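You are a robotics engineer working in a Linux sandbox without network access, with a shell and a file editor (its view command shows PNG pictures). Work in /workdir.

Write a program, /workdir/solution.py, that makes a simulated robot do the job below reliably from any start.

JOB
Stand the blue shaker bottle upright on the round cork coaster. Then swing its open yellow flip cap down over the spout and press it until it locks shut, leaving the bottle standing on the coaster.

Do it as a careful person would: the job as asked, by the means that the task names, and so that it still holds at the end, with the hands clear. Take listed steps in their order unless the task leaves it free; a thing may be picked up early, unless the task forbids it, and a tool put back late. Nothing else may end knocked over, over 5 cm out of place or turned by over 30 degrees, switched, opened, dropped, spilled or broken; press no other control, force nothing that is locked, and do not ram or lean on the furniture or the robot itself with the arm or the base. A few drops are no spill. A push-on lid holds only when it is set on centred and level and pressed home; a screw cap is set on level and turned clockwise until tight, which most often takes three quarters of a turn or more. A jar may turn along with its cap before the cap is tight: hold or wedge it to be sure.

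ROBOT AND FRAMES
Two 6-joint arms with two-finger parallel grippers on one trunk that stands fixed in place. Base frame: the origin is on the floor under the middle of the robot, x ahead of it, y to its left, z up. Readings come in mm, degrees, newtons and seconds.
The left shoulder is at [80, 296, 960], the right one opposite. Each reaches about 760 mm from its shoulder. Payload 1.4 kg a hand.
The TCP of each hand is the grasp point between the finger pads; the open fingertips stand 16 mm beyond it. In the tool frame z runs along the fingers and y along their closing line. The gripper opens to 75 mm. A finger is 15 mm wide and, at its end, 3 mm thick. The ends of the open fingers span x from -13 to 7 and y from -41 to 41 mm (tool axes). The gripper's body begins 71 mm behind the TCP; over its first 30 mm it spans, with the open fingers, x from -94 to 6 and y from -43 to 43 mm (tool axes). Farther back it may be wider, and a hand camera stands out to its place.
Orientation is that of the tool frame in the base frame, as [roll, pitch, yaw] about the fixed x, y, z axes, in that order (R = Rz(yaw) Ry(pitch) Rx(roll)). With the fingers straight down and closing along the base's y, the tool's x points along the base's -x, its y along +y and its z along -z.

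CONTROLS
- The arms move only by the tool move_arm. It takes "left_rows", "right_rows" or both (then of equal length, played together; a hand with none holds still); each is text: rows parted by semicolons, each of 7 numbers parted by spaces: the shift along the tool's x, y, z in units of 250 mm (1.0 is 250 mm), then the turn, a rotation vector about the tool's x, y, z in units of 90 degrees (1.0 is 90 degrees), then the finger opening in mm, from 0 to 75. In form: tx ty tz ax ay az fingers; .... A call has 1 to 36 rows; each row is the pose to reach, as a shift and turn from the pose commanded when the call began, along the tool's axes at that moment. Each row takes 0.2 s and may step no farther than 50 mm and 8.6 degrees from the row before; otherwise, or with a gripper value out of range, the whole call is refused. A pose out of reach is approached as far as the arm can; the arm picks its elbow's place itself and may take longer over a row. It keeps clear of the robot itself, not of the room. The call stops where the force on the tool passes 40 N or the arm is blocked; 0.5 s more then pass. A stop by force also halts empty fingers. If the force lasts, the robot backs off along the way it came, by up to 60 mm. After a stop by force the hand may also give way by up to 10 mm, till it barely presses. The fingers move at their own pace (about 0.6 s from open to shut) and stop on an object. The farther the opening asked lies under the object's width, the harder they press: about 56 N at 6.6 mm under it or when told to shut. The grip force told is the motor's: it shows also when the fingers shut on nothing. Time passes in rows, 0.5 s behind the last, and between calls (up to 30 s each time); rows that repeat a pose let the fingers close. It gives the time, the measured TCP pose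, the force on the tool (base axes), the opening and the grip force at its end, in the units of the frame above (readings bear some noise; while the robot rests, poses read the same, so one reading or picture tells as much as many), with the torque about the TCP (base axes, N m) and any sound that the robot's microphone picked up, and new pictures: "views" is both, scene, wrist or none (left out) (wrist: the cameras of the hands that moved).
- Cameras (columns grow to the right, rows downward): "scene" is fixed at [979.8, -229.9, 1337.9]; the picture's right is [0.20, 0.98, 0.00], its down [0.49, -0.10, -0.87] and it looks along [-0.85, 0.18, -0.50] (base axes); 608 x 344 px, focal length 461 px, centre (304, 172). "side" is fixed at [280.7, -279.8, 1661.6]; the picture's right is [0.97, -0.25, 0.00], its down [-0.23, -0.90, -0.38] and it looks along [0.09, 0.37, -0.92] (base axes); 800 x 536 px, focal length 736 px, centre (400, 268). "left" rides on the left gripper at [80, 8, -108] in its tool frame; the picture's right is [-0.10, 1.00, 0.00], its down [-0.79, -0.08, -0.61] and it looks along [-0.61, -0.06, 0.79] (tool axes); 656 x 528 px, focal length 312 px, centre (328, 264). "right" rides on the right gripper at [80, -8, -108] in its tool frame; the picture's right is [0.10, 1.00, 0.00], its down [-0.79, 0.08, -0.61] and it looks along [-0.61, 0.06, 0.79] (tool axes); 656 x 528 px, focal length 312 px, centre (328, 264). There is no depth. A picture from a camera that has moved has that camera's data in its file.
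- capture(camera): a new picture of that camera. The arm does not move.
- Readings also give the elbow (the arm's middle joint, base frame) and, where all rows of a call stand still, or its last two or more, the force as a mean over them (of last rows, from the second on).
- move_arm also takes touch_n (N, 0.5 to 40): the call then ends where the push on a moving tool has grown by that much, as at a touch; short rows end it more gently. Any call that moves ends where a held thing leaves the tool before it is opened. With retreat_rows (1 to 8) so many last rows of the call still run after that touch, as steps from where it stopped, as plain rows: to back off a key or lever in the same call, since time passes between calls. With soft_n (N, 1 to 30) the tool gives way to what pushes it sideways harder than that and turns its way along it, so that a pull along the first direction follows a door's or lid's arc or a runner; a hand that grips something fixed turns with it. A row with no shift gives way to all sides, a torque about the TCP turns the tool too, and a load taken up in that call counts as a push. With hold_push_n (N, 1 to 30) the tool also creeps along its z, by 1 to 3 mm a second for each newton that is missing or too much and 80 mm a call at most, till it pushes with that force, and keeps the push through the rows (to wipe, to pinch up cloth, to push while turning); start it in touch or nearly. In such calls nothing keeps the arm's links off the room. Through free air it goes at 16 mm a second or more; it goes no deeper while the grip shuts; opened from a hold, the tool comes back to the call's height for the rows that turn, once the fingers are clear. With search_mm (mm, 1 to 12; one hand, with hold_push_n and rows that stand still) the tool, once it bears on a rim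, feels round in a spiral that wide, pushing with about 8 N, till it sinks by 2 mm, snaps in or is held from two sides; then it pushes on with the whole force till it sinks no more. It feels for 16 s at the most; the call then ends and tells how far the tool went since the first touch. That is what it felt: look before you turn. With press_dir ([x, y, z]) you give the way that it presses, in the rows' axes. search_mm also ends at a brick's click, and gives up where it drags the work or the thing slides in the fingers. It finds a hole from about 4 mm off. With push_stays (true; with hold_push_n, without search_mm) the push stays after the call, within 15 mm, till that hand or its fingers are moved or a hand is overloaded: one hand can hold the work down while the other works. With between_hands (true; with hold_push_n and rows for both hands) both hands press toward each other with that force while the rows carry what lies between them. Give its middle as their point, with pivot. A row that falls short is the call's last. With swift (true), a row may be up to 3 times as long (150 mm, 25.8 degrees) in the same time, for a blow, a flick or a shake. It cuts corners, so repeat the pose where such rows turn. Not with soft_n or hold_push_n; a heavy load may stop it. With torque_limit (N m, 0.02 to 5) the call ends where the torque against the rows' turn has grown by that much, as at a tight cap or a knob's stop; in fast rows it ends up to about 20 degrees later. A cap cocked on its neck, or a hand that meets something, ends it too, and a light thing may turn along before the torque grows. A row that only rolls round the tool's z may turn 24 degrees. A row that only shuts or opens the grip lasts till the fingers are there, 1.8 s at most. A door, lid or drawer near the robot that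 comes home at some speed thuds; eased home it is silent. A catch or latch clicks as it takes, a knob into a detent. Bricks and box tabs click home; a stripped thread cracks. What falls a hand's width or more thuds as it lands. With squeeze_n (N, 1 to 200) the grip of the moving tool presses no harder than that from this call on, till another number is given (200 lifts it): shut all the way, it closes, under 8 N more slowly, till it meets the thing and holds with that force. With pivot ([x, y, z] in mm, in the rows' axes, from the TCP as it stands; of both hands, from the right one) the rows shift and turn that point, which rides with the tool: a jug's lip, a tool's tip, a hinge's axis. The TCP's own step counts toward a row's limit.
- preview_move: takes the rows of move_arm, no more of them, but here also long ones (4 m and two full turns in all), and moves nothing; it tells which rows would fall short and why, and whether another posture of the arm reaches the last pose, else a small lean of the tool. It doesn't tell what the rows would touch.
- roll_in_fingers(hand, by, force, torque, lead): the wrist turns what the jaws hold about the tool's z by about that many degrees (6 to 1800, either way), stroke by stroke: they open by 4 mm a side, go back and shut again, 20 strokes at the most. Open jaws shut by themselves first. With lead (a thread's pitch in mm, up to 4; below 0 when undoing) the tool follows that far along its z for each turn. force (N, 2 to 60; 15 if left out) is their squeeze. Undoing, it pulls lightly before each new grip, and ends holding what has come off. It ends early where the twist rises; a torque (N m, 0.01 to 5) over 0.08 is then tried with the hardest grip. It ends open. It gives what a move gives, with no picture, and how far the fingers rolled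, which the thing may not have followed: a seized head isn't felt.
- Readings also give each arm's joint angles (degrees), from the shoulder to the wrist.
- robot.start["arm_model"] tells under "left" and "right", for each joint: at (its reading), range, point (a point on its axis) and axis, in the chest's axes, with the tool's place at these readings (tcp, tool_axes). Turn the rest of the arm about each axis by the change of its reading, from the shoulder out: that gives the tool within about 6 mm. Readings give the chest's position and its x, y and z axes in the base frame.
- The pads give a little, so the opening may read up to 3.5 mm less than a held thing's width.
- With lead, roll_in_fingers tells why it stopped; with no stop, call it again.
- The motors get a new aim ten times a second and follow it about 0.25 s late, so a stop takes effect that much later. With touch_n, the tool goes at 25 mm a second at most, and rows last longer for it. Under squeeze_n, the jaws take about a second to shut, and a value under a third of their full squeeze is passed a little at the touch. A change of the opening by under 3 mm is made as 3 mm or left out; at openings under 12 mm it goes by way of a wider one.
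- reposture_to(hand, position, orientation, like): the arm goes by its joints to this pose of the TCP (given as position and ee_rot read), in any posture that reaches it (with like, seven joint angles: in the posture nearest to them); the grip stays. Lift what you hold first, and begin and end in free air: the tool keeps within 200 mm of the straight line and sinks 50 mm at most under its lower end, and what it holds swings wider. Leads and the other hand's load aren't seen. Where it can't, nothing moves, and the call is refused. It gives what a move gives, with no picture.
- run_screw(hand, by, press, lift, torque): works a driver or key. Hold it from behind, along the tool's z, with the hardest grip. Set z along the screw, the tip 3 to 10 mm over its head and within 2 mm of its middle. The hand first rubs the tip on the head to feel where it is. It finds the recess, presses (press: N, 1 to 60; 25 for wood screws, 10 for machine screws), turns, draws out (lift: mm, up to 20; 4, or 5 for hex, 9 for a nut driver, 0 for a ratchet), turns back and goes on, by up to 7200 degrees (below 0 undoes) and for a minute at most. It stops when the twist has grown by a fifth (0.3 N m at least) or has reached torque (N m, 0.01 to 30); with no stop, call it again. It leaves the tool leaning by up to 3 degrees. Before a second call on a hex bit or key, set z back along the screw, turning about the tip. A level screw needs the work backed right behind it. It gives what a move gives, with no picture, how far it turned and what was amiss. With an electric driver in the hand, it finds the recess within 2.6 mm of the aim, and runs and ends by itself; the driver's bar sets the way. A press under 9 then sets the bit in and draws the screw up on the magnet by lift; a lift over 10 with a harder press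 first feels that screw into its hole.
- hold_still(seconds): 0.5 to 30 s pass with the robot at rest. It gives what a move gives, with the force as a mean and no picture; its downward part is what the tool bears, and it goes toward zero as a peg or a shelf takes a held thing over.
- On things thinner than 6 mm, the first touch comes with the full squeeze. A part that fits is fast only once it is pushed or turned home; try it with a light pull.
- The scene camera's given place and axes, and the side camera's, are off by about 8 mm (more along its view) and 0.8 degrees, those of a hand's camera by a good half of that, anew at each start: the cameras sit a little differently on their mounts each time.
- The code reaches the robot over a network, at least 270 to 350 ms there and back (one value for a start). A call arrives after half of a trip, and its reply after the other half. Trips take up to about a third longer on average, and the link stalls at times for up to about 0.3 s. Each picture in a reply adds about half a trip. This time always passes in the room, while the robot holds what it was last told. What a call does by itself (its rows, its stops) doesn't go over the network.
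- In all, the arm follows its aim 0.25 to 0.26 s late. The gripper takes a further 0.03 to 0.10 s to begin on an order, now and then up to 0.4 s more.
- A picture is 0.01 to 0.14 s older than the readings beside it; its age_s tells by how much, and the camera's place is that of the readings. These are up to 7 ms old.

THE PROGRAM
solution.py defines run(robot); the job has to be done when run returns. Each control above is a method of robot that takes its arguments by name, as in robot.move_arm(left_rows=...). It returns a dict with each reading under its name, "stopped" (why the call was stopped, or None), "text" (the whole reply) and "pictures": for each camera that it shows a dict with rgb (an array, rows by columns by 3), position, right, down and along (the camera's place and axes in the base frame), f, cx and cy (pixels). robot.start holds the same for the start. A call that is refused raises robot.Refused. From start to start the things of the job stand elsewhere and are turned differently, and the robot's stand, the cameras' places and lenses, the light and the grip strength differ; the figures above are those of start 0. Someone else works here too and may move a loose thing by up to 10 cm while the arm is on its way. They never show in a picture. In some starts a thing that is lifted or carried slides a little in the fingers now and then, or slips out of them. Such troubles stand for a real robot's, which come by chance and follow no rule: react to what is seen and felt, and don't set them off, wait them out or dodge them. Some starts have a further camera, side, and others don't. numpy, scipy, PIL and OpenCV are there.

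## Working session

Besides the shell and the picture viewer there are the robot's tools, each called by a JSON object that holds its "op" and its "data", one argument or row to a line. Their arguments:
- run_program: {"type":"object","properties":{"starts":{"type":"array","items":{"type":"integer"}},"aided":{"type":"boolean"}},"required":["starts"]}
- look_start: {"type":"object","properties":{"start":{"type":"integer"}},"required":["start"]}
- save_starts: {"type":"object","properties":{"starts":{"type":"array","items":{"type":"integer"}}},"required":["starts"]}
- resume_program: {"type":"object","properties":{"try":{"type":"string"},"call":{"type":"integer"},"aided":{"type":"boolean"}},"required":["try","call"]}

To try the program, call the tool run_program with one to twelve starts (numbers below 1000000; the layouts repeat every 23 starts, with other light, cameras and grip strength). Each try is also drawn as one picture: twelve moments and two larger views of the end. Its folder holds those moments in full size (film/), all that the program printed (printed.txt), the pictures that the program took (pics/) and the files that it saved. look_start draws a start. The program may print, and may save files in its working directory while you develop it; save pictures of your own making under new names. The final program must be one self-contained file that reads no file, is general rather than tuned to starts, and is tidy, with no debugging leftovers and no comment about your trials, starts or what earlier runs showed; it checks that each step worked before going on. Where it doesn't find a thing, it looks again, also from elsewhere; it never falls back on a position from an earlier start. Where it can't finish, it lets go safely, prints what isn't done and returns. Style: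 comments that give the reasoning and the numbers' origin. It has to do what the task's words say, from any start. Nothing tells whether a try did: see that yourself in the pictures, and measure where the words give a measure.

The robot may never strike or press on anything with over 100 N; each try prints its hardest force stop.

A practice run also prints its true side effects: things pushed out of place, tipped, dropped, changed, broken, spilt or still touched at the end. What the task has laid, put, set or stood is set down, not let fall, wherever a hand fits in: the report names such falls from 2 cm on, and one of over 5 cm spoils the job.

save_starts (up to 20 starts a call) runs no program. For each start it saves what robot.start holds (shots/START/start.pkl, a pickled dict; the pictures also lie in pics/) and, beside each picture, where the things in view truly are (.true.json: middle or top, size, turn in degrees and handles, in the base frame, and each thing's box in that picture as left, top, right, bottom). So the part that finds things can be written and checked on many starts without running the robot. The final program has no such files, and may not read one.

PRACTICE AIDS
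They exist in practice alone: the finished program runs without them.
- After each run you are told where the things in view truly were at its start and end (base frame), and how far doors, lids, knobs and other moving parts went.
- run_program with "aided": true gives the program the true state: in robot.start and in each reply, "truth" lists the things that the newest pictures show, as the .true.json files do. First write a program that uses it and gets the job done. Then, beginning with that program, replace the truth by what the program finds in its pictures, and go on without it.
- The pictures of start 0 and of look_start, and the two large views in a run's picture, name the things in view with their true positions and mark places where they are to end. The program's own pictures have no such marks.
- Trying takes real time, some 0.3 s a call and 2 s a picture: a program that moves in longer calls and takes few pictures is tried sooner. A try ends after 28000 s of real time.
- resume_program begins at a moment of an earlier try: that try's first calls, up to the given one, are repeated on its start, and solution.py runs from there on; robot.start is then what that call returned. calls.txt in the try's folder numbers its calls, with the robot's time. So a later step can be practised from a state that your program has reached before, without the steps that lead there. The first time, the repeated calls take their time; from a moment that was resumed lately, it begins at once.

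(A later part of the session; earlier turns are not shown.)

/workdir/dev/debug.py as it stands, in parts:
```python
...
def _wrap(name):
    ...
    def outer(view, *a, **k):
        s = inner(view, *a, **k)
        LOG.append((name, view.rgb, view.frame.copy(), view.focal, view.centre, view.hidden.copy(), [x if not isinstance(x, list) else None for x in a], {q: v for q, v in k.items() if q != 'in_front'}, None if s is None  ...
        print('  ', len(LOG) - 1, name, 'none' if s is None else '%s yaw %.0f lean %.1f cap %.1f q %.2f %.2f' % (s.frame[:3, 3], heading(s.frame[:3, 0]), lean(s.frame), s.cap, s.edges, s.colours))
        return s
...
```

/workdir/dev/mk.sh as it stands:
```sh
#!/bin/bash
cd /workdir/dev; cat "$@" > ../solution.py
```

```bash
cd /workdir/dev && cat src/3_arm.py src/4_plan.py
```

```text
# ---------------------------------------------------------------------- arms

class Arm:
    """One arm: its reach, its moves and its hand's camera."""

    def __init__(self, robot, hand):
        self.robot, self.hand, self.reply = robot, hand, robot.start
        self.opening = 75.0
        self.clicks = 0                  # heard during this arm's moves
        self.mount = camera_mount(hand)  # camera in the tool frame; calibrate() refines it
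        self.calibration = 0.0

        # The six joints are a turntable, three parallel pitch joints, and a side
        # and a roll joint whose axes meet in the wrist.
        start = robot.start
        model, chest = start["arm_model"][hand], pose(np.array(start["chest axes"]).T, start["chest position"])
        points, axes = apply(chest, model["point"]), np.array(model["axis"]) @ chest[:3, :3].T
        wrist = points[6] + axes[6] * ((points[5] - points[6]) @ axes[6])
        tool = chest @ pose(np.array(model["tool_axes"]).T, model["tcp"])
        outward = np.cross(axes[1], UP)
        links = np.diff([points[1], points[3], points[4], wrist], axis=0)
        slopes = np.degrees(np.arctan2(links[:, 2], links @ outward))
        self.base = np.r_[points[0][:2], points[1][2]]
        self.shoulder_out = (points[1] - points[0]) @ outward
        self.wrist = apply(inverse(tool), wrist)
        self.links = np.linalg.norm(links, axis=1)
        self.pitch_zero = np.array(model["at"])[[1, 3, 4]] + np.diff(np.r_[0, slopes])
        self.limits = np.array(model["range"])[[1, 3, 4, 5, 6]]

    def margin(self, target):
        """Degrees that the tightest joint has to spare at a pose; below zero if out of reach."""
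        wrist = apply(target, self.wrist) - self.base
        outward = np.r_[wrist[:2], 0] / length(wrist[:2])
        sideways, fingers = np.cross(UP, outward), target[:3, 2]
        last = np.arctan2(fingers[2], fingers @ outward)
        out = wrist @ outward - self.shoulder_out - self.links[2] * np.cos(last)
        up = wrist[2] - self.links[2] * np.sin(last)
        upper, fore = self.links[:2]
        span = np.hypot(out, up)
        if span > upper + fore - 1:
            return upper + fore - span - 25
        bend = np.arccos(np.clip((span ** 2 - upper ** 2 - fore ** 2) / (2 * upper * fore), -1, 1))
        first = np.arctan2(up, out) + np.arctan2(fore * np.sin(bend), upper + fore * np.cos(bend))
        pitches = wrap(self.pitch_zero - np.diff(np.degrees([0, first, first - bend, last])))
        side_axis = np.cross(sideways, outward * np.cos(last) + UP * np.sin(last))
        joints = np.r_[pitches, 90 + np.degrees(np.arcsin(np.clip(fingers @ sideways, -1, 1))),
                       np.degrees(np.arctan2(side_axis @ target[:3, 1], side_axis @ target[:3, 0]))]
        spare = np.minimum(joints - self.limits[:, 0], self.limits[:, 1] - joints)
        spare[3] -= 20  # the wrist is singular at both ends of the side joint's range,
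        return float(min(spare.min(), np.degrees(bend) - 20))  # and the arm when stretched

    def bearing(self, place):
        return heading(place - self.base)

    @property
    def tool(self):
        angles = self.reply[self.hand + "_ee_rot"]
        return pose(Rotation.from_euler("xyz", angles, degrees=True).as_matrix(),
                    self.reply[self.hand + "_position"])

    @property
    def width(self):
        return self.reply[self.hand + "_gripper_width"]

    @property
    def force(self):
        return np.array(self.reply[self.hand + "_wrist_force"])

    def move(self, *waypoints, opening=None, step=30.0, swing=7.0, **options):
        """Go through the waypoints in rows of at most `step` mm and `swing` degrees.

        Rows count from the pose last commanded, so they shift the command by just what
        the tool still has to go. Returns why the move was stopped, or None.
        """
        if opening is not None:
            self.opening = opening
        poses, last = [], self.tool
        for target in waypoints:
            count = int(np.ceil(max(length(target[:3, 3] - last[:3, 3]) / step, 1,
                                    length(turn_of(last[:3, :3].T @ target[:3, :3])) / swing)))
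            poses += [between(last, target, k / count) for k in range(1, count + 1)]
            last = target
        poses.append(last)  # a row at rest, since the arm trails its aim
        origin = self.tool
        for first in range(0, len(poses), 36):
            rows = [inverse(origin) @ target for target in poses[first:first + 36]]
            origin = origin @ rows[-1]
            text = ";".join(" ".join(f"{number:.5f}" for number in
                                     (*row[:3, 3] / 250, *turn_of(row[:3, :3]) / 90, self.opening))
                            for row in rows)
            self.reply = self.robot.move_arm(**{self.hand + "_rows": text}, **options)
            self.clicks += "click" in str(self.reply.get("heard"))
            if self.reply["stopped"]:
                break
        return self.reply["stopped"]

    def set_fingers(self, opening):
        self.move(*[self.tool] * 4, opening=opening)

    def calibrate(self, picture):
        """Measure where the camera sits relative to the fingers; keep the best result so far."""
        view = View(picture)
        tool, quality = fit_fingers(view, view.frame @ inverse(camera_mount(self.hand)), self.width)
        if quality > max(self.calibration, 0.75):
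            self.mount, self.calibration = inverse(tool) @ view.frame, quality

    def look(self):
        """A new picture, posed so that the fingers in it lie where the tool is read to be."""
        picture = self.robot.capture(camera=self.hand)["pictures"][self.hand]
        if self.calibration < 0.85:
            self.calibrate(picture)
        view = View(picture, aim_error=4.0)
        view.frame = self.tool @ self.mount
        view.mask_hand(self.tool, self.width)
        return view


# ------------------------------------------------------------------ planning
# Hand poses here are in the bottle's frame. An azimuth of 0 points the fingers
# from the hinge toward the spout.

APPROACH_OPENING = 40.0   # 8 mm of room on each side of the spout
CARRY_HEIGHT = 22.0       # clears the coaster despite the arm's sag, yet a slip falls only a little
HOVER = 16.0              # fingertips over the lid, with room for the arm's error
LOOK_BACK = 130.0         # from this far behind the spout the camera sees nearly all of the bottle
PRESS_AT = 44.0           # distance from the hinge: over the spout, and inside the foot's rim
AMPLE_MARGIN = 20.0       # degrees of joint travel; more to spare is no better

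GRIPS = [(azimuth, tilt) for azimuth in range(-180, 180, 10) for tilt in range(35, 76, 5)]
FITTINGS = [(piece.skin(), piece.hinged) for piece in BOTTLE[4:]]


def clearance(tool, cap):
    """Distance of the hand, opened for the spout, from the hinge, cap and loop."""
    points = np.vstack([apply(cap_frame(cap), skin) if hinged else skin for skin, hinged in FITTINGS])
    local = apply(inverse(tool), points)
    return min(piece.distance(local).min() for piece in finger_pieces(APPROACH_OPENING) + [PALM, CAMERA_BODY])


def tip_at(point, azimuth, tilt):
    axes = hand_axes(azimuth, tilt)
    return pose(axes, point - axes @ FINGER_TIP)


def backed(tool, distance):
    return tool @ pose(place=[0, 0, -distance])


def grip_pose(azimuth, tilt):
    """The fingertips rest on the lid on both sides of the spout.

    The spout is only 9 mm high, so the tips' lowest corner goes close to its middle,
    on the side that leaves the flatter edge of the pad across it.
    """
    past = np.interp(tilt, [30, 55], [-1.5, 3.0])
    return tip_at([SPOUT_X, 0, DOME_AT_SPOUT] + past * about_z(azimuth)[:, 0], azimuth, tilt)


def look_pose(azimuth, tilt, back=LOOK_BACK):
    """Behind the bottle and with the fingertips over its top, even if it has been moved."""
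    point = UP * (BOTTLE_TOP + 15) - back * about_z(azimuth)[:, 0]
    return tip_at(point, azimuth, min(tilt, 50))  # any flatter, and the camera looks over the lid


def swing_path(azimuth, tilt, cap):
    """The shut fingertips come down behind the open cap and follow its back round the hinge."""
    arc = [apply(cap_frame(angle), [np.interp(angle, [30, 90], [PRESS_AT, 52]), 0, CAP_BACK])
           for angle in np.linspace(cap + 15, 12, int(abs(cap) / 8) + 2)]
    behind = arc[0] + 25 * cap_frame(min(cap, 90))[:3, 2]
    above = np.r_[behind[:2], BOTTLE_TOP + 15]
    return [tip_at(point, azimuth, tilt) for point in [above, behind] + arc]


def ease(arm, frame, poses):
    """The least joint margin over poses given in a frame."""
    return min(AMPLE_MARGIN, *(arm.margin(frame @ tool) for tool in poses))


def plan_swing(arm, bottle, cap):
    """(score, azimuth, tilt) of the best way to swing the cap down.

    A slanted hand from behind pushes square on the cap. A steep one or one from the
    front meets it at so flat an angle that friction could jam it and tip the bottle.
    """
    options = []
    for azimuth in range(-105, 106, 15):
        if abs(wrap(heading(bottle[:3, 0]) + azimuth - arm.bearing(bottle[:3, 3]))) > 80:
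            continue
        for tilt in (40, 50, 60, 70):
            path = swing_path(azimuth, tilt, cap)
            score = ease(arm, bottle, [path[0], path[1], path[len(path) // 2], path[-1]])
            options.append((score - max(abs(azimuth) - 45, 0) / 6 - abs(tilt - 50) / 10, azimuth, tilt))
    return max(options, default=(-99, 0, 50))


def approach(azimuth, tilt):
    """The last two poses before the grip: behind the spout, and right over it."""
    hover = shifted(grip_pose(azimuth, tilt), UP * HOVER)
    return backed(hover, 55), hover


def room_to_grip(azimuth, tilt, cap):
    """How near the hand comes to the cap, hinge and loop on its way to the spout."""
    behind, hover = approach(azimuth, tilt)
    grip = grip_pose(azimuth, tilt)
    room = clearance(grip, cap)
    if abs(azimuth) <= 10:
        # From straight behind, the sinking hand may nudge the loose cap farther open.
        # That is a last resort, for a bottle too far off for a steeper hand.
        room = max(room, min(clearance(grip, CAP_WIDEST), 4.0))
    return min(room, *(clearance(between(behind, hover, share), cap) for share in (0, 0.5, 1)))


def plan_carry(arm, bottle, cap, coaster, grips=GRIPS):
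    """The best (azimuth, tilt) among the grips, and the bottle's yaw on the coaster.

    The hand has to pass the open cap, reach both places, and leave the bottle turned so
    that it can get behind the cap afterward. Each need is scored in degrees of joint
    travel to spare, with a millimetre of room counted as 1.5; the worst one counts most.
    """
    stands = {yaw: pose(about_z(yaw), coaster + UP * COASTER_HEIGHT) for yaw in range(0, 360, 15)}
    swings = {yaw: plan_swing(arm, stand, cap)[0] for yaw, stand in stands.items()}
    options = []
    for azimuth, tilt in grips:
        poses = [grip_pose(azimuth, tilt), *approach(azimuth, tilt)]
        pick = ease(arm, bottle, poses)
        room = room_to_grip(azimuth, tilt, cap) if pick > 2 else 0
        if room < 3:
            continue
        # Better a middling tilt, a look pose in reach, and no cap between camera and spout.
        cost = abs(tilt - 55) / 10 - ease(arm, bottle, [look_pose(azimuth, tilt)]) / 5 + 3 * (abs(azimuth) < 45)
        for yaw, stand in stands.items():
            scores = [pick, 1.5 * min(room, 14), ease(arm, stand, poses), swings[yaw]]
            turned = abs(wrap(yaw - heading(bottle[:3, 0])))
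            if min(scores) > 2:
                options.append((min(scores) + 0.2 * sum(scores) - cost - turned / 60, (azimuth, tilt), yaw))
    if not options:
        raise Mishap("the arm cannot reach both the bottle and the coaster")
    return max(options)[1:]


def press_pose(azimuth, tilt, cap):
    return tip_at(apply(cap_frame(cap), [PRESS_AT, 0, CAP_BACK]), azimuth, tilt)


def plan_press(arm, bottle):
    """(azimuth, tilt) for the press: as steep as the reach allows, since the wrist is soft."""
    azimuth = arm.bearing(bottle[:3, 3]) - heading(bottle[:3, 0])
    for tilt in range(10, 70, 5):
        contact = press_pose(azimuth, tilt, 0)
        if ease(arm, bottle, [shifted(contact, UP * 45), shifted(contact, -UP * 20)]) > 10:
            return azimuth, tilt
    raise Mishap("the cap is out of reach")


def overlook_pose(arm, place):
    """Clear of a bottle at `place`, with all of it and the coaster under it in the picture (base frame)."""
    back = np.clip(length((place - arm.base)[:2]) - 330, LOOK_BACK, 230)
    return shifted(look_pose(arm.bearing(place), 25, back), place)


def watch_pose(arm, place):
    """Near its own shoulder and out of the other arm's way, a hand sees `place` between its fingers."""
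    position = arm.base + [195, 25, 65]
    return pose(hand_axes(np.clip(heading(place - position), -68, 0), 30), position)
```

```bash
cd /workdir/dev && cat src/5_job.py
```

```text
# ------------------------------------------------------------------- the job

WORK_MIDDLE = np.array([500.0, 0.0, TABLE_GUESS])
LOOKOUTS = [WORK_MIDDLE + shift for shift in ([100, -250, 40], [100, 0, 40], [-80, 150, 40])]
SAFE_HEIGHT = BOTTLE_TOP + 30
ON_COASTER = 17.0   # the foot may be so far off centre and still stand wholly on the cork
READY_TO_CLOSE = 11.0  # leaves room for the few mm by which closing the cap shifts the bottle
WELL_CENTRED = 6.0  # aimed at before letting go
CAP_DOWN = 30.0     # below this angle the cap lies on the spout and only needs pressing
CAP_SHUT = 8.0      # a locked cap is at 0; pictures tell its angle to about 4 degrees
PRESS_LIMIT = 32.0  # newtons as read, with friction; just under the arm's own stop

# One camera's measurement of a vector, with its sight line and its likely error in mm.
Measure = namedtuple("Measure", "value line error")


def fuse(measures):
    """Weighted mean of measures, less those that disagree with most others.

    A camera is far surer across its sight line than along it.
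    """
    def agreeing(one):
        return [other for other in measures if length(other.value - one.value) < 3 * (other.error + one.error)]

    measures = max(map(agreeing, measures), key=lambda group: (len(group), -min(m.error for m in group)))
    weights = [(np.eye(3) - 0.9 * np.outer(line, line) / (line @ line)) / error ** 2
               for _, line, error in measures]
    return np.linalg.solve(sum(weights), sum(w @ m.value for w, m in zip(weights, measures)))


def place_in(view, sighting):
    place = sighting.frame[:3, 3]
    return Measure(place, place - view.eye, view.doubt(place))


def offset_in(view, bottle, coaster, height, sigma):
    """The level vector from the bottle's foot to the coaster's middle in one view, or None.

    Both are seen by the same camera, so its own error drops out where they are close.
    The foot's height over the table, known to `sigma`, settles the coaster's distance.
    """
    foot, line = bottle.frame[:3, 3], coaster - view.eye
    guess = view.eye + line * (foot[2] - height - view.eye[2]) / line[2]
    found = find_coaster(view, pose(place=guess), 150, sigma, placed(bottle.frame, bottle.cap), 0.35)
    if not found:
        return None
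    offset = (found.frame[:3, 3] - foot) * [1, 1, 0]
    pixel = view.depth(foot) / view.focal
    return Measure(offset, foot - view.eye,
                   pixel / (bottle.edges * min(found.edges, 1)) + np.radians(view.aim_error) * length(offset))


class Job:
    """What is known of the things, and the steps that work on them."""

    def __init__(self, robot):
        self.robot = robot
        self.arm, self.watcher = Arm(robot, "right"), Arm(robot, "left")
        self.fixed = [name for name in ("scene", "side") if name in robot.start["pictures"]]
        self.bottle, self.cap = None, CAP_OPEN
        self.coaster = None  # middle of its underside
        self.offset = None   # level vector from the bottle's foot to the coaster's middle
        self.in_hand = None  # the bottle in the tool frame, while it is held

    # -------------------------------------------------------------- looking

    def outside_views(self):
        """Pictures from all cameras but the working hand's."""
        views = [View(self.robot.capture(camera=name)["pictures"][name]) for name in self.fixed]
        return views + [self.watcher.look()]

    def bottle_in(self, view):
        """The bottle near where it was last seen, or else anywhere on the table."""
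        found = None
        if self.bottle is not None:
            found = find_bottle(view, upright(self.bottle), self.cap, 20 + 1.5 * view.doubt(self.bottle[:3, 3]),
                                tilt_sigma=2 + view.aim_error, yaw_sigma=8)
        for cap in (CAP_OPEN, 5.0) if self.cap > 60 else (5.0, CAP_OPEN):
            if not sure(found):
                found = max(found, spot_bottle(view, TABLE_GUESS, cap), key=merit)
        return found

    def look_round(self):
        """Find both things afresh in all cameras; tells whether both were seen."""
        bottles, feet, coasters, offsets = [], [], [], []
        for view in self.outside_views() + [self.arm.look()]:
            bottle = self.bottle_in(view)
            coaster = find_coaster(view, pose(place=WORK_MIDDLE), 450, view.doubt(WORK_MIDDLE) / 2,
                                   placed(bottle.frame, bottle.cap) if bottle else (), 0.4)
            if bottle:
                bottles.append(bottle)
                feet.append(place_in(view, bottle))
            if coaster:
                coasters.append(place_in(view, coaster))
            if bottle and coaster:
                offsets.append(offset_in(view, bottle, coaster.frame[:3, 3], COASTER_HEIGHT, 1))
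        if not bottles or not coasters:
            return False
        best = max(bottles, key=merit)
        self.bottle, self.cap = pose(upright(best.frame)[:3, :3], fuse(feet)), best.cap
        self.coaster = fuse(coasters)
        offsets = [offset for offset in offsets if offset]
        self.offset = (fuse(offsets) if offsets else self.coaster - self.bottle[:3, 3]) * [1, 1, 0]
        return True

    def survey(self):
        """Look for both things, if need be from other places too."""
        if self.look_round():
            return
        for place in LOOKOUTS:
            self.stand_back(place)
            if self.look_round():
                return
        raise Mishap("the upright bottle or the coaster is not to be seen")

    def offset_while_held(self, height, sigma):
        """From the held bottle's foot to the coaster, or None. The hand's camera cannot see that low."""
        offsets = []
        for view in self.outside_views():
            reach = 20 + 1.5 * view.doubt(self.bottle[:3, 3])
            bottle = max((find_bottle(view, self.bottle, cap, reach, 25, tilt_sigma=3 + view.aim_error, yaw_sigma=8)
                          for cap in (self.cap, None)), key=merit)
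            # A half-hidden bottle is easily fitted wrong, so more of it has to agree than elsewhere.
            if bottle and bottle.edges > 0.67:
                offsets.append(offset_in(view, bottle, self.coaster, height, sigma))
        offsets = [offset for offset in offsets if offset]
        return fuse(offsets) * [1, 1, 0] if offsets else None

    def sight(self, reach=20.0, **priors):
        """Refit the bottle in the working hand's camera; returns how far it was from the guess."""
        view = self.arm.look()
        found = find_bottle(view, self.bottle, self.cap, reach, yaw_sigma=5, **priors)
        if not sure(found):
            elsewhere = find_bottle(view, self.bottle, self.cap, 130, **priors)
            if merit(elsewhere) > merit(found) + 0.05:
                found = elsewhere
        if not found:
            raise Mishap("the bottle is not where it was")
        moved = length(apply(found.frame, HINGE) - apply(self.bottle, HINGE))
        self.bottle, self.cap = found.frame, found.cap
        return moved

    def confirm(self, **priors):
        # The arm's own error changes by less than this from one look to the next.
        if self.sight(**priors) > 18:
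            raise Mishap("the bottle has moved")

    # --------------------------------------------------------------- moving

    def go(self, *tools, **options):
        """Move through poses given in the bottle's frame."""
        stopped = self.arm.move(*[self.bottle @ tool for tool in tools], **options)
        if stopped:
            raise Mishap(f"the arm was stopped: {stopped}")

    def tip_error(self, tool):
        """From the fingertips to where a pose would have them, in the bottle's frame."""
        return apply(tool, FINGER_TIP) - apply(inverse(self.bottle) @ self.arm.tool, FINGER_TIP)

    def prepare(self):
        """Raise both hands over the bottle's top; the left one then watches from near its shoulder."""
        for arm in (self.arm, self.watcher):
            arm.calibrate(self.robot.start["pictures"][arm.hand])
        self.watcher.move(shifted(self.watcher.tool, [-40, 0, 100]), watch_pose(self.watcher, WORK_MIDDLE))
        self.arm.move(shifted(self.arm.tool, [-50, -20, 120]))

    def stand_back(self, place):
        self.arm.move(overlook_pose(self.arm, place), opening=75.0, step=20, swing=5)

    # ------------------------------------------------------ onto the coaster

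    def move_bottle(self):
        grip, _ = plan_carry(self.arm, self.bottle, self.cap, self.coaster)
        self.watcher.move(watch_pose(self.watcher, self.coaster))
        self.go(look_pose(*grip), opening=75.0)
        self.sight(60)
        grip, yaw = plan_carry(self.arm, self.bottle, self.cap, self.coaster)
        self.grasp(*grip)
        self.lift(shifted(self.bottle, UP * CARRY_HEIGHT))
        self.check_hang()
        for _ in range(3):
            self.carry(yaw)
            offset = self.offset_while_held(CARRY_HEIGHT, 6)
            if offset is None or length(offset) < 45:
                break
            # More than the cameras' error: the coaster lies elsewhere now.
            self.coaster = np.r_[(self.bottle[:3, 3] + offset)[:2], self.coaster[2]]
            _, yaw = plan_carry(self.arm, self.bottle, self.cap, self.coaster, [grip])
        self.set_down(np.zeros(3) if offset is None else offset)
        self.release(*grip)

    def sink_round_spout(self, azimuth, tilt):
        """Bring the open fingertips down to the lid; tells whether the spout is then between the pads.

        The way leads straight down from well above, with a look and a correction after each
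        step: joints that keep their direction follow closely, while a reversal is partly
        lost in friction. No correction is made on the lid, where it would rock the bottle.
        """
        grip = grip_pose(azimuth, tilt)
        self.go(shifted(grip, UP * 2 * HOVER), step=8, swing=2)
        self.confirm()
        for height in (HOVER, HOVER - 3, HOVER - 5):
            self.go(shifted(grip, UP * height), step=5, swing=2)
            self.confirm()
            if length(self.tip_error(grip)[:2]) < 4.5:
                break
        for _ in range(4):
            self.go(shifted(grip, -UP * 1.5), step=3, swing=1)
            self.confirm()
            along, across, up = self.tip_error(grip) @ about_z(azimuth)
            if up > -2.5:
                break
        # Within these bounds, at least 4 mm of the spout's height lie between the pads.
        return up > -4 and abs(along) < 4 and abs(across) < 6.5

    def grasp(self, azimuth, tilt):
        self.go(look_pose(azimuth, tilt), approach(azimuth, tilt)[0], opening=APPROACH_OPENING, step=15, swing=4)
        self.confirm()
        if not any(self.sink_round_spout(azimuth, tilt) for _ in range(3)):
            raise Mishap("the fingers do not get round the spout")
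        self.arm.set_fingers(0)
        self.confirm()
        self.in_hand = inverse(self.arm.tool) @ self.bottle
        self.check_hold()

    def holds(self):
        return abs(self.arm.width - (2 * SPOUT_RADIUS - 2)) < 3.5  # the pads give about 2 mm

    def check_hold(self):
        if not self.holds():
            raise Mishap("the spout is not in the fingers")

    def check_hang(self):
        """See how the bottle hangs now, since it may have slid in the fingers."""
        found = find_bottle(self.arm.look(), self.bottle, self.cap, 20, tilt_sigma=6, yaw_sigma=5)
        if found:
            self.bottle = found.frame
            self.in_hand = inverse(self.arm.tool) @ self.bottle

    def lead(self, *frames, **options):
        """Move the held bottle through poses."""
        stopped = self.arm.move(*[frame @ inverse(self.in_hand) for frame in frames], **options)
        self.bottle = self.arm.tool @ self.in_hand
        if stopped:
            raise Mishap(f"the arm was stopped: {stopped}")
        self.check_hold()

    def lift(self, target):
        """The arm sags under the load, so the rest is asked for until the bottle is up."""
        for _ in range(6):
            self.lead(target, step=5, swing=1.5)
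            if self.bottle[2, 3] > target[2, 3] - 4:
                return
        raise Mishap("the bottle does not come up")

    def carry(self, yaw):
        """Over to the coaster at the present height, in stages that each make up for the sag."""
        first = self.bottle
        last = pose(about_z(yaw), [*self.coaster[:2], first[2, 3]])
        stages = int(length(last[:3, 3] - first[:3, 3]) / 70) + 1
        for stage in range(1, stages + 1):
            self.lead(between(first, last, stage / stages), step=8, swing=3)
        self.check_hang()

    def lower(self, target):
        """Lower over a place until the bottle stands: the tool then no longer follows.

        Two stalled steps hand the weight over. Before the tool has begun to sink, friction
        alone can swallow three.
        """
        first, stalls = self.bottle[2, 3], 0
        for _ in range(20):
            before = self.bottle[2, 3]
            self.lead(pose(target[:3, :3], [*target[:2, 3], before - 5]), step=2.5, swing=1)
            stalls = stalls + 1 if before - self.bottle[2, 3] < 1.2 else 0
            if stalls >= (2 if first - self.bottle[2, 3] > 5 else 5):
                return
        raise Mishap("the bottle does not come to stand")

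    def set_down(self, offset):
        """Stand the bottle `offset` from where it hangs; if that is off centre, lift it and correct."""
        for tries_left in (2, 1, 0):
            target = shifted(upright(self.bottle), offset)
            self.lead(target, step=5, swing=1)
            self.lower(target)
            offset = self.offset_while_held(COASTER_HEIGHT, 1) if tries_left else None
            if offset is None or length(offset) < WELL_CENTRED:
                return
            self.lift(shifted(self.bottle, UP * 15))

    def release(self, azimuth, tilt):
        self.arm.set_fingers(APPROACH_OPENING)
        self.in_hand = None
        self.go(shifted(grip_pose(azimuth, tilt), UP * 25), step=5)
        self.go(shifted(approach(azimuth, tilt)[0], UP * 6), look_pose(azimuth, tilt), step=15, swing=4)

    # -------------------------------------------------------------- the cap

    def swing_cap(self):
        """Push the cap over with the shut fingertips until it lies on the spout."""
        _, azimuth, tilt = plan_swing(self.arm, self.bottle, self.cap)
        self.go(look_pose(azimuth, tilt), opening=0.0)
        self.sight(60)
        path = swing_path(azimuth, tilt, self.cap)
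        self.go(path[0], path[1], step=8, swing=3)
        self.confirm()
        for first in range(2, len(path), 3):
            self.go(*path[first:first + 3], step=4)
        self.go(shifted(backed(path[-1], 45), UP * 15), step=8)
        self.cap = 15.0
        self.confirm(cap_sigma=20)
        if self.cap > CAP_DOWN:
            raise Mishap("the cap has not come down")

    def press_cap(self):
        """Press straight down over the spout, step by step, until the catch clicks."""
        azimuth, tilt = plan_press(self.arm, self.bottle)
        contact = press_pose(azimuth, tilt, self.cap)
        clear = shifted(backed(contact, 40), UP * 5)
        self.go(clear, opening=0.0, step=10, swing=4)
        self.sight(40)
        self.go(shifted(contact, UP * 10), step=5)
        self.confirm()
        # The target keeps its place over the table: a pressing arm would creep outward.
        target, clicks = self.bottle @ contact, self.arm.clicks
        for _ in range(30):
            target[2, 3] = self.arm.tool[2, 3] - 5
            stopped = self.arm.move(target, step=2.5, swing=1)
            if stopped or self.arm.clicks > clicks or self.arm.force[2] > PRESS_LIMIT:
                break
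        # Ease off the same way, so that the bottle is not dragged.
        for _ in range(30):
            target[2, 3] = self.arm.tool[2, 3] + 8
            self.arm.move(target, step=4, swing=1)
            if self.tip_error(contact)[2] < 0:
                break
        self.go(clear, step=10)
        self.cap = 0.0 if self.arm.clicks else self.cap
        self.confirm(cap_sigma=20)

    def locked(self):
        return self.arm.clicks > 0 and self.cap < CAP_SHUT

    # ------------------------------------------------------------- the whole

    def let_go(self):
        """Set down what is held and draw the hand out the way it came."""
        if self.in_hand is not None and self.holds():
            with suppress(Mishap):
                self.lower(upright(self.bottle))
            self.arm.set_fingers(APPROACH_OPENING)
        self.in_hand = None
        missing = TABLE_GUESS + SAFE_HEIGHT - self.arm.tool[2, 3]
        if missing > 15:
            raised = shifted(self.arm.tool, UP * 20)
            out = backed(raised, min(missing, 60))
            self.arm.move(raised, out, pose(out[:3, :3], [*out[:2, 3], TABLE_GUESS + SAFE_HEIGHT]), step=8)

    def left_to_do(self):
        """What the last survey found unfinished."""
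        left = []
        if self.offset is None or length(self.offset) > ON_COASTER:
            left.append("the bottle does not stand on the coaster")
        if not self.locked():
            left.append("the cap is not locked")
        return left


def run(robot):
    job = Job(robot)
    job.prepare()
    placings = 0
    for _ in range(10):
        try:
            job.survey()
            if not job.left_to_do():
                print("Done: the bottle stands on the coaster and its cap is locked.")
                return
            if job.cap > CAP_DOWN and length(job.offset) > (READY_TO_CLOSE if placings < 3 else ON_COASTER):
                job.move_bottle()
                placings += 1
            elif job.locked():
                break
            else:
                if job.cap > CAP_DOWN:
                    job.swing_cap()
                if not job.locked():
                    job.press_cap()
        except (Mishap, robot.Refused) as mishap:
            print("Backing off:", mishap)
            job.let_go()
        if job.bottle is not None:
            job.stand_back(job.bottle[:3, 3])
    print("Not done:", " and ".join(job.left_to_do()))
```

```bash
cd /workdir/dev && sed -n 112,152p src/2_vision.py; sed -i "s/lean(s.frame), s.cap, s.edges/lean(s.frame), -1 if s.cap is None else s.cap, s.edges/" debug.py; cat sl.py; cat lib.py; ./mk.sh src/[1-5]*.py debug.py; ls ../runs | tail -30
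```

```text
    return [(piece, hinged if piece.hinged else frame) for piece in BOTTLE]


def outline(view, solids, in_front=()):
    """The visible outline of placed solids: points, their pixels, outward normals and pieces."""
    drawn = [view.project(apply(frame, piece.corners)) for piece, frame in solids]
    spacing = np.clip(np.ptp(np.vstack(drawn), axis=0).max() / 70, 1.5, 3.5)
    points, normals, owners = [], [], []
    for index, ((piece, frame), pixels) in enumerate(zip(solids, drawn)):
        first = cv2.convexHull(pixels.astype(np.float32), returnPoints=False)[:, 0]
        second = np.roll(first, -1)
        side = pixels[second] - pixels[first]
        sizes = np.linalg.norm(side, axis=1) + 1e-9
        ends = np.cumsum(sizes)
        run = np.arange(0, ends[-1], max(spacing, ends[-1] / 400))
        k = np.searchsorted(ends, run)
        share = ((ends[k] - run) / sizes[k])[:, None]
        points.append(apply(frame, piece.corners[first[k]] * share + piece.corners[second[k]] * (1 - share)))
        normals.append(side[k, ::-1] * [1, -1] / sizes[k, None])
        owners.append(np.full(len(k), index))
    points, normals, owners = np.vstack(points), np.vstack(normals), np.concatenate(owners)
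    pixels = view.project(points)
    colours = np.array([piece.colour for piece, _ in solids])[owners]
    # Seams between pieces of one colour do not show, except for the spout's shading.
    shaded = np.array([piece is SPOUT for piece, _ in solids])[owners]
    seen = view.free(pixels)
    for index, (piece, frame) in enumerate(list(solids) + list(in_front)):
        extent = view.project(apply(frame, piece.corners))
        rows = np.flatnonzero(seen & (owners != index) & (pixels >= extent.min(axis=0)).all(axis=1)
                              & (pixels <= extent.max(axis=0)).all(axis=1))
        back = inverse(frame)
        meets, enter = piece.crossing(apply(back, view.eye), apply(back, points[rows]))
        seen[rows] = ~(meets & ((enter < 1.003) | ((colours[rows] == piece.colour) & ~shaded[rows])))
    return points[seen], pixels[seen], normals[seen], owners[seen]


def robust_step(slopes, offset, weight, spread, pull, sigmas):
    """One Gauss-Newton step toward the edges, held by a prior; far edges count little."""
    # Neighbouring outline points share their errors, so each is trusted to some pixels only.
    weight = weight / (1 + (offset / spread) ** 2) / max(spread, 1.0) ** 2
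    prior = 1 / np.square(sigmas)
# overlays of the fits in a run: sl.py RUN [indices] [size]
from lib import *
import sys
def mkview(e):
    F=e[2];v=View({'rgb':e[1],'right':F[:3,0],'down':F[:3,1],'along':F[:3,2],'position':F[:3,3],'f':e[3],'cx':e[4][0],'cy':e[4][1]});v.hidden=e[5];return v
def getlog(run): return pickle.load(open(sorted(glob.glob(f'/workdir/runs/{run}*'))[0]+'/log.pkl','rb'))
if __name__=='__main__':
    L=getlog(sys.argv[1]);ims=[]
    idx=[int(i) for i in sys.argv[2].split(',')] if len(sys.argv)>2 and sys.argv[2]!='all' else range(len(L))
    size=int(sys.argv[3]) if len(sys.argv)>3 else 400
    for k in idx:
        e=L[k]
        if not e[0].startswith('find'): continue
        v=mkview(e);s=Sighting(*e[-1]) if e[-1] else None
        fr=s.frame if s else e[6][0]
        isb=e[0]=='find_bottle'
        c3=apply(fr,[0,0,(185 if v.depth(apply(fr,[0,0,185]))<200 else 135) if isb else 20]);span=150 if v.depth(c3)<200 else 330 if isb else 220
        kk=size/(span*v.focal/v.depth(c3));c=v.project(c3)
        if v.frame[2,1]>0 or e[3]<380: kk=-kk
        A=np.array([[kk,0,size/2-kk*c[0]],[0,kk,size/2-kk*c[1]]])
        o=cv2.warpAffine(e[1],A,(size,size),flags=cv2.INTER_CUBIC);o=(255*(o/255.)**.7).astype(np.uint8)
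        if s:
            for u in outline(v,placed(s.frame,s.cap) if isb else [(COASTER,s.frame)])[1]@A[:,:2].T+A[:,2]:
                x,y=int(round(u[0])),int(round(u[1]))
                if 0<=x<size and 0<=y<size: o[y,x]=(255,0,0) if isb else (0,255,0)
        ims.append(label(o,f'{k} '+('%.2f %.2f c%.0f'%(s.edges,s.colours,s.cap) if s else 'none')))
    save('/workdir/dev/m.png',mont(ims,min(len(ims),max(1,1650//size))))
import glob,time
from mont import *
for f in sorted(glob.glob('/workdir/dev/src/[0-9]*.py')): exec(compile(open(f).read(),f,'exec'))
np.set_printoptions(suppress=True,precision=1,linewidth=170)
def overlay(pic,view,s=None,co=None,size=300,span=330):
    c3=apply(s.frame,[0,0,135]) if s else co.frame[:3,3]
    k=size/(span*view.focal/view.depth(c3));c=view.project(c3)
    A=np.array([[k,0,size/2-k*c[0]],[0,k,size/2-k*c[1]]])
    o=cv2.warpAffine(pic['rgb'],A,(size,size),flags=cv2.INTER_CUBIC);o=(255*(o/255.)**.7).astype(np.uint8)
    for sol,col in ((placed(s.frame,s.cap) if s else None,(255,0,0)),([(COASTER,co.frame)] if co else None,(0,255,0))):
        if sol:
            for u in outline(view,sol)[1]@A[:,:2].T+A[:,2]:
                x,y=int(round(u[0])),int(round(u[1]))
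                if 0<=x<size and 0<=y<size: o[y,x]=col
    return o
004_start1
005_start0
006_start2
007_start0
008_start0
009_start0
010_start1
010_start14
010_start2
010_start21
010_start5
010_start8
011_start1
011_start15
011_start3
011_start4
011_start6
011_start7
012_start10
012_start11
012_start12
012_start13
012_start16
012_start17
012_start18
012_start19
012_start20
012_start22
012_start38
012_start9
```

```bash
cd /workdir/runs && cut -c1-220 012_start13/trace.txt
```

```text
  = calibrate right 0.93
  = calibrate left 0.98
#1 t5 l p[ 255.6  326.  1024.2] F[1.5 0.1 1.9] w74.9    B[631, -111, 789] tilt0 yaw-92 L[631, -111, 881] cap120 C[460, -88, 708]
#2 t7 r p[ 346.7 -320.9 1000. ] F[ 0.   1.1 -2.4] w74.9    B[631, -111, 789] tilt0 yaw-92 L[631, -111, 881] cap120 C[460, -88, 708]
   6 find_bottle [ 626.1 -112.4  698.4] yaw -180 lean 0.5 cap 120.0 q 0.84 0.89
   7 find_bottle none
   8 find_coaster [448.2 -71.8 680.5] yaw 0 lean 0.0 cap 0.0 q 1.00 1.00
   9 find_coaster [452.1 -81.7 691.9] yaw 0 lean 0.0 cap 0.0 q 0.99 1.00
  = offset_in f473 [-174.    30.7   -0. ] err 4.6
   10 find_bottle [ 640.8 -106.4  709.8] yaw 178 lean 0.4 cap 119.7 q 0.93 0.92
   11 find_coaster [468.9 -83.2 698.5] yaw 0 lean 0.0 cap 0.0 q 1.00 1.00
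   12 find_coaster [469.5 -83.2 703.4] yaw 0 lean 0.0 cap 0.0 q 1.00 1.00
  = offset_in f669 [-171.3   23.2   -0. ] err 4.1
   13 find_bottle [653.2 -82.2 706.7] yaw -179 lean 0.9 cap 120.5 q 0.90 0.80
   14 find_coaster [487.1 -77.8 699.7] yaw 0 lean 0.0 cap 0.0 q 0.97 1.00
   15 find_coaster [486.3 -76.7 700.6] yaw 0 lean 0.0 cap 0.0 q 0.97 1.00
  = offset_in f312 [-166.8    5.5   -0. ] err 14.5
   16 find_bottle none
   17 find_bottle none
   18 find_coaster [448.5 -75.9 683.1] yaw 0 lean 0.0 cap 0.0 q 0.86 1.00
  = look_round [ 634.1 -108.   698.6] [460.  -81.6 692.4] off [-172.4   24.     0. ] cap 120
  = plan_carry ((-120, 55), 120)
#7 t18 l p[ 253.1  324.8 1024.1] F[-2.1 -2.4 -2.1] w74.9    B[631, -111, 789] tilt0 yaw-92 L[631, -111, 881] cap120 C[460, -88, 708]
#8 t21 r p[ 557.8 -224.4 1001.2] F[-9.8  2.6 -2.6] w74.9    B[631, -111, 789] tilt0 yaw-92 L[631, -111, 881] cap120 C[460, -88, 708]
   22 find_bottle [ 625.6 -112.5  696.7] yaw 179 lean 1.8 cap 119.7 q 0.80 0.88
  = plan_carry ((-120, 55), 120)
>> grasp -120 55
#10 t26 r p[ 588.1 -155.   955.1] F[-0.2 -0.8  0.9] w39.9    B[631, -111, 789] tilt0 yaw-92 L[631, -111, 881] cap120 C[460, -88, 708]
   25 find_bottle [ 627.7 -111.4  698.4] yaw 179 lean 1.8 cap 120.0 q 0.90 0.92
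>> sink_round_spout -120 55
#12 t30 r p[ 605.  -112.8  927.1] F[-6.4 -2.4 -0.6] w39.9    B[631, -111, 789] tilt0 yaw-92 L[631, -111, 881] cap120 C[460, -88, 708]
   28 find_bottle [ 630.1 -111.3  699.6] yaw 179 lean 1.6 cap 120.0 q 0.90 0.92
#14 t32 r p[ 613.7 -113.2  919.8] F[-3.6  1.   0.5] w39.9    B[631, -111, 789] tilt0 yaw-92 L[631, -111, 881] cap120 C[460, -88, 708]
   31 find_bottle [ 631.2 -113.4  699.6] yaw 179 lean 1.5 cap 120.1 q 0.89 0.93
  = tip_error [  1.9   2.7 -18.5]
#16 t36 r p[ 612.5 -114.2  904.1] F[ 0.3 -0.5  1.5] w39.9    B[631, -111, 789] tilt0 yaw-92 L[631, -111, 881] cap120 C[460, -88, 708]
   34 find_bottle [ 631.3 -113.9  699.6] yaw 179 lean 1.6 cap 119.9 q 0.83 0.92
  = tip_error [ 0.8  2.2 -2.7]
#18 t39 r p[ 614.6 -116.6  902. ] F[-3.6 -1.2  1.8] w39.9    B[631, -111, 789] tilt0 yaw-92 L[631, -111, 881] cap120.1 C[460, -88, 708]
   37 find_bottle [ 631.2 -114.8  699.4] yaw 179 lean 1.8 cap 119.9 q 0.84 0.92
  = tip_error [ 2.9  0.3 -0.9]
#20 t42 r p[ 614.7 -116.2  902.4] F[-1.5 -0.3  1.8] w22.4    B[632, -111, 789] tilt1 yaw-92 L[633, -112, 881] cap120.2 C[460, -88, 708]
   40 find_bottle [ 631.2 -114.7  699.7] yaw 179 lean 2.2 cap 119.9 q 0.86 0.92
>> lift
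#22 t45 r p[ 607.6 -117.8  907. ] F[-5.6  0.1 -2.3] w22.4    B[619, -115, 792] tilt4 yaw-92 L[625, -114, 884] cap120.2 C[460, -88, 708]
#23 t47 r p[ 611.5 -117.8  911.4] F[ 3.3  0.9 -2.6] w22.4    B[625, -115, 796] tilt3 yaw-92 L[629, -114, 888] cap120.2 C[460, -88, 708]
#24 t48 r p[ 614.8 -117.1  922.1] F[ 3.4  0.7 -2.3] w22.4    B[631, -113, 808] tilt1 yaw-92 L[633, -113, 900] cap120.3 C[460, -88, 708]
   45 find_bottle [ 630.4 -116.3  719.3] yaw 178 lean 2.5 cap 119.9 q 0.86 0.92
  = check_hang [1.  0.1 6.8] lean 2.5
>> carry 120
#26 t52 r p[ 556.9 -100.3  923.1] F[ 4.4  1.  -2.2] w22.4    B[576, -104, 811] tilt1 yaw-111 L[576, -105, 903] cap120.3 C[460, -88, 708]
#27 t55 r p[503.7 -80.1 930.1] F[1.  0.1 0.4] w0.0 stopped in row 9 (right hand): the held thing left the tool; the commanded pose is now the measured one stopped in row 9 (right hand): the held thing left the tool; the 
Backing off: the arm was stopped: stopped in row 9 (right hand): the held thing left the tool; the commanded pose is now the measured one
>> let_go
#28 t59 r p[454.7 -97.2 994.9] F[-0.7 -0.7 -2.2] w0.0    B[484, -87, 795] tilt0 yaw-132 L[484, -87, 887] cap121.3 C[458, -89, 708]
#29 t61 r p[ 358.8 -164.2 1032.3] F[-1.3  0.1 -1.5] w74.6    B[484, -87, 795] tilt0 yaw-132 L[484, -87, 887] cap121.3 C[458, -89, 708]
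   54 find_bottle [479.4 -91.4 706.4] yaw 137 lean 0.6 cap 121.9 q 0.87 0.64
   55 find_bottle [479.4 -91.4 706.4] yaw 137 lean 0.6 cap 121.9 q 0.87 0.64
   56 find_bottle none
   57 find_bottle none
   58 find_bottle none
   59 find_coaster [449.3 -79.8 691.7] yaw 0 lean 0.0 cap 0.0 q 0.50 1.00
   60 find_coaster [452.6 -86.3 700.3] yaw 0 lean 0.0 cap 0.0 q 0.49 1.00
  = offset_in f473 [-26.8   5.1  -0. ] err 4.8
   61 find_bottle [493.7 -81.6 712.1] yaw 138 lean 0.6 cap 121.2 q 0.87 0.87
   62 find_coaster none
   63 find_bottle [502.5 -64.5 705.9] yaw 141 lean 1.3 cap 122.8 q 0.88 0.74
   64 find_coaster [480.3 -78.  693. ] yaw 0 lean 0.0 cap 0.0 q 0.74 1.00
   65 find_coaster [476.5 -69.5 699.7] yaw 0 lean 0.0 cap 0.0 q 0.74 1.00
  = offset_in f312 [-26.  -5.  -0.] err 5.2
   66 find_bottle [471.3 -96.4 700.8] yaw 139 lean 3.3 cap 120.9 q 0.79 0.84
   67 find_coaster [452.9 -94.6 688.2] yaw 0 lean 0.0 cap 0.0 q 0.69 1.00
   68 find_coaster [450.4 -95.7 694.7] yaw 0 lean 0.0 cap 0.0 q 0.71 1.00
  = offset_in f312 [-20.9   0.7  -0. ] err 3.7
  = look_round [484.7 -84.9 700.2] [453.9 -85.1 695.3] off [-24.9  -0.3   0. ] cap 121
  = plan_carry ((-90, 55), 120)
#34 t77 l p[ 253.5  325.4 1024.5] F[-1.8 -1.7 -2.9] w74.9    B[484, -87, 795] tilt0 yaw-132 L[484, -87, 887] cap121.3 C[458, -89, 708]
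#35 t79 r p[ 393.9 -188.8  993.7] F[3.8 1.2 2. ] w74.6    B[484, -87, 795] tilt0 yaw-132 L[484, -87, 887] cap121.3 C[458, -89, 708]
   72 find_bottle [478.6 -89.5 700.4] yaw 139 lean 2.0 cap 120.7 q 0.78 0.89
  = plan_carry ((-90, 55), 120)
>> grasp -90 55
#37 t85 r p[ 435.1 -109.8  954.1] F[-0.2 -0.2  1.4] w39.6    B[484, -87, 795] tilt0 yaw-132 L[484, -87, 887] cap121.3 C[458, -89, 708]
   75 find_bottle [481.1 -90.  702.3] yaw 139 lean 2.1 cap 120.9 q 0.92 0.93
>> sink_round_spout -90 55
#39 t89 r p[464.  -80.3 933.7] F[-3.  -2.  -0.2] w39.6    B[484, -87, 795] tilt0 yaw-132 L[484, -87, 887] cap121.3 C[458, -89, 708]
   78 find_bottle [483.1 -90.3 704.1] yaw 139 lean 1.8 cap 121.0 q 0.95 0.94
#41 t91 r p[471.5 -76.  924.1] F[-1.3 -0.5  0.7] w39.6    B[484, -87, 795] tilt0 yaw-132 L[484, -87, 887] cap121.3 C[458, -89, 708]
   81 find_bottle [482.8 -90.4 704.3] yaw 138 lean 1.9 cap 120.9 q 0.93 0.94
  = tip_error [  1.    2.9 -18.3]
#43 t95 r p[470.6 -77.1 908. ] F[0.5 0.4 2.3] w39.6    B[484, -87, 795] tilt0 yaw-132 L[484, -87, 887] cap121.3 C[458, -89, 708]
   84 find_bottle [482.6 -91.7 704.4] yaw 138 lean 2.3 cap 121.1 q 0.86 0.93
  = tip_error [ 0.5  1.8 -2.2]
#45 t98 r p[471.3 -77.3 907.1] F[-0.6  0.3  1.9] w22.4    B[485, -87, 795] tilt0 yaw-132 L[485, -87, 887] cap121.5 C[458, -89, 708]
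   87 find_bottle [483.7 -92.  704.2] yaw 138 lean 2.3 cap 121.2 q 0.86 0.94
>> lift
#47 t102 r p[464.1 -80.2 909.8] F[ 0.1  0.3 -4. ] w22.4    B[472, -93, 796] tilt3 yaw-132 L[477, -91, 888] cap121.5 C[458, -89, 708]
#48 t104 r p[469.5 -78.5 925.1] F[-1.8 -1.4 -4. ] w22.4    B[480, -90, 812] tilt1 yaw-133 L[482, -89, 904] cap121.5 C[458, -89, 708]
#49 t105 r p[471.5 -77.4 930.5] F[ 2.7  0.9 -2.1] w22.4    B[485, -88, 818] tilt0 yaw-133 L[485, -88, 909] cap121.6 C[458, -89, 708]
   92 find_bottle [483.8 -92.1 727.6] yaw 138 lean 2.3 cap 121.2 q 0.87 0.94
  = check_hang [1.6 0.2 7.2] lean 2.3
>> carry 120
#51 t108 r p[442.  -69.7 934.1] F[ 3.7  1.8 -1.7] w22.4    B[456, -82, 822] tilt3 yaw-149 L[452, -84, 914] cap121.6 C[458, -89, 708]
   95 find_bottle [459.5 -86.  731.8] yaw 121 lean 0.7 cap 121.2 q 0.87 0.91
  = check_hang [1.6 0.1 7.1] lean 0.7
   99 find_bottle [455.7 -85.5 734.5] yaw 120 lean 2.8 cap 122.1 q 0.88 0.65
```

```bash
cd /workdir/runs && grep -n -B14 -A8 "left the tool" 012_start17/trace.txt | cut -c1-250; echo; grep -B12 -A25 "Backing" 012_start38/trace.txt | cut -c1-200
```

```text
33-#14 t36 r p[ 501.  -128.5  922.2] F[-1.3 -1.5  1.3] w40.0    B[493, -149, 789] tilt0 yaw161 L[493, -149, 881] cap120 C[363, 84, 708]
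34-   31 find_bottle [ 493.  -149.   701.5] yaw 69 lean 1.2 cap 119.9 q 0.89 0.90
35-  = tip_error [ -0.8   2.1 -19.4]
36-#16 t39 r p[ 501.  -127.1  904.5] F[0.3 0.6 2.3] w40.0    B[493, -149, 789] tilt0 yaw161 L[493, -149, 881] cap120.1 C[363, 84, 708]
37-   34 find_bottle [ 492.  -147.9  701.5] yaw 69 lean 1.5 cap 120.1 q 0.85 0.87
38-  = tip_error [-1.5  2.5 -1.8]
39-#18 t43 r p[ 502.4 -127.   904.6] F[1.1 1.1 2.4] w22.4    B[494, -148, 789] tilt1 yaw161 L[494, -147, 881] cap120.2 C[363, 84, 708]
40-   37 find_bottle [ 492.7 -147.8  701.8] yaw 69 lean 1.7 cap 120.2 q 0.85 0.87
41->> lift
42-#20 t46 r p[ 496.1 -129.6  906.1] F[ 0.  -1.9 -3. ] w22.4    B[482, -153, 791] tilt3 yaw161 L[487, -150, 883] cap120.2 C[363, 84, 708]
43-#21 t48 r p[ 500.9 -125.8  923.4] F[-0.2 -0.5 -2.9] w22.4    B[490, -147, 807] tilt2 yaw161 L[492, -146, 899] cap120.3 C[363, 84, 708]
44-   41 find_bottle [ 487.9 -146.7  720.8] yaw 69 lean 2.6 cap 120.2 q 0.85 0.88
45-  = check_hang [2.6 0.5 6.4] lean 2.6
46->> carry 105
47:#23 t52 r p[482.7 -90.3 935.2] F[-0.4  0.5  0. ] w0.0 stopped in row 6 (right hand): the held thing left the tool; the commanded pose is now the measured one stopped in row 6 (right hand): the held thing left the tool; the commanded pose is now th
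48:Backing off: the arm was stopped: stopped in row 6 (right hand): the held thing left the tool; the commanded pose is now the measured one
49->> let_go
50-#24 t56 r p[434.6 -77.6 992.5] F[ 0.6 -1.5 -1.8] w0.0    B[491, -91, 789] tilt0 yaw165 L[491, -91, 881] cap122.4 C[363, 84, 708]
51-#25 t59 r p[ 357.  -163.2 1034. ] F[-2.5 -1.  -2.2] w74.6    B[491, -91, 789] tilt0 yaw165 L[491, -91, 881] cap122.4 C[363, 84, 708]
52-   49 find_bottle [479.7 -80.4 711. ] yaw 75 lean 0.2 cap 121.4 q 0.82 0.81
53-   50 find_coaster [346.4  98.4 708.4] yaw 0 lean 0.0 cap 0.0 q 1.00 1.00
54-   51 find_coaster [343.1 100.  705.2] yaw 0 lean 0.0 cap 0.0 q 1.00 1.00
55-  = offset_in f454 [-136.7  180.3   -0. ] err 5.2
56-   52 find_bottle [ 490.4 -100.4  709.8] yaw 78 lean 2.1 cap 121.9 q 0.91 0.88

#7 t17 l p[ 253.5  324.7 1024.7] F[-0.9 -1.2 -2.9] w75.0    B[608, -153, 789] tilt0 yaw91 L[608, -153, 881] cap120 C[407, 88, 708]
#8 t19 r p[ 479.7 -184.  1005.9] F[2.2 0.2 1.3] w75.0    B[608, -153, 789] tilt0 yaw91 L[608, -153, 881] cap120 C[407, 88, 708]
   21 find_bottle [ 629.9 -130.6  738.3] yaw 1 lean 5.7 cap 120.8 q 0.71 0.76
   22 find_bottle [ 629.9 -130.8  738.2] yaw 2 lean 5.6 cap 120.8 q 0.71 0.76
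  = plan_carry ((10, 40), 0)
>> grasp 10 40
#10 t27 r p[ 589.2 -151.9 1002.3] F[-7.1 -1.  -0.6] w40.0    B[608, -153, 789] tilt0 yaw91 L[608, -153, 881] cap120 C[407, 88, 708]
   25 find_bottle [ 631.8 -129.9  728.5] yaw 1 lean 6.4 cap 120.8 q 0.76 0.87
>> sink_round_spout 10 40
#12 t31 r p[ 626.4 -147.9  960.9] F[-7.7 -0.8 -1.5] w40.0    B[608, -153, 789] tilt0 yaw91 L[608, -153, 881] cap120 C[407, 88, 708]
   28 find_bottle none
   29 find_bottle none
Backing off: the bottle is not where it was
>> let_go
#14 t38 r p[ 601.2 -155.8  989.4] F[6.4 2.1 3. ] w40.0    B[608, -153, 789] tilt0 yaw91 L[608, -153, 881] cap120 C[407, 88, 708]
#15 t41 r p[ 412.5 -197.3 1030.7] F[3.7 0.4 1.7] w75.0    B[608, -153, 789] tilt0 yaw91 L[608, -153, 881] cap120 C[407, 88, 708]
   36 find_bottle [ 614.5 -167.   704.8] yaw 1 lean 0.8 cap 119.8 q 0.85 0.82
   37 find_coaster [410.4  75.8 695.4] yaw 0 lean 0.0 cap 0.0 q 0.99 1.00
   38 find_coaster [413.1  72.8 698.8] yaw 0 lean 0.0 cap 0.0 q 0.98 1.00
  = offset_in f473 [-201.4  239.8   -0. ] err 7.2
   39 find_bottle [ 611.  -153.4  711.2] yaw 1 lean 0.3 cap 120.2 q 0.80 0.86
   40 find_coaster [412.4  90.8 697.3] yaw 0 lean 0.0 cap 0.0 q 1.00 1.00
   41 find_coaster [411.7  89.4 704.5] yaw 0 lean 0.0 cap 0.0 q 1.00 1.00
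  = offset_in f736 [-199.3  242.8   -0. ] err 6.2
   42 find_bottle [ 621.  -134.4  697.3] yaw 4 lean 2.7 cap 119.6 q 0.79 0.57
   43 find_bottle none
   44 find_bottle none
   45 find_bottle none
   46 find_bottle none
   47 find_coaster [422.3  94.3 691.8] yaw 0 lean 0.0 cap 0.0 q 1.00 1.00
   48 find_coaster [422.6  94.  691.3] yaw 0 lean 0.0 cap 0.0 q 1.00 1.00
  = offset_in f312 [-198.3  228.3   -0. ] err 24.3
   49 find_bottle [ 632.2 -129.2  739.8] yaw 1 lean 5.8 cap 121.2 q 0.67 0.75
   50 find_bottle [ 632.7 -132.6  738.3] yaw 2 lean 4.8 cap 120.9 q 0.68 0.75
   51 find_bottle [ 633.1 -130.7  739.2] yaw 1 lean 5.5 cap 120.9 q 0.74 0.75
   52 find_coaster [436.8 113.1 739.6] yaw 0 lean 0.0 cap 0.0 q 0.85 1.00
   53 find_coaster [438.7 118.  734. ] yaw 0 lean 0.0 cap 0.0 q 0.79 1.00
  = offset_in f312 [-194.4  248.7   -0. ] err 24.6
```

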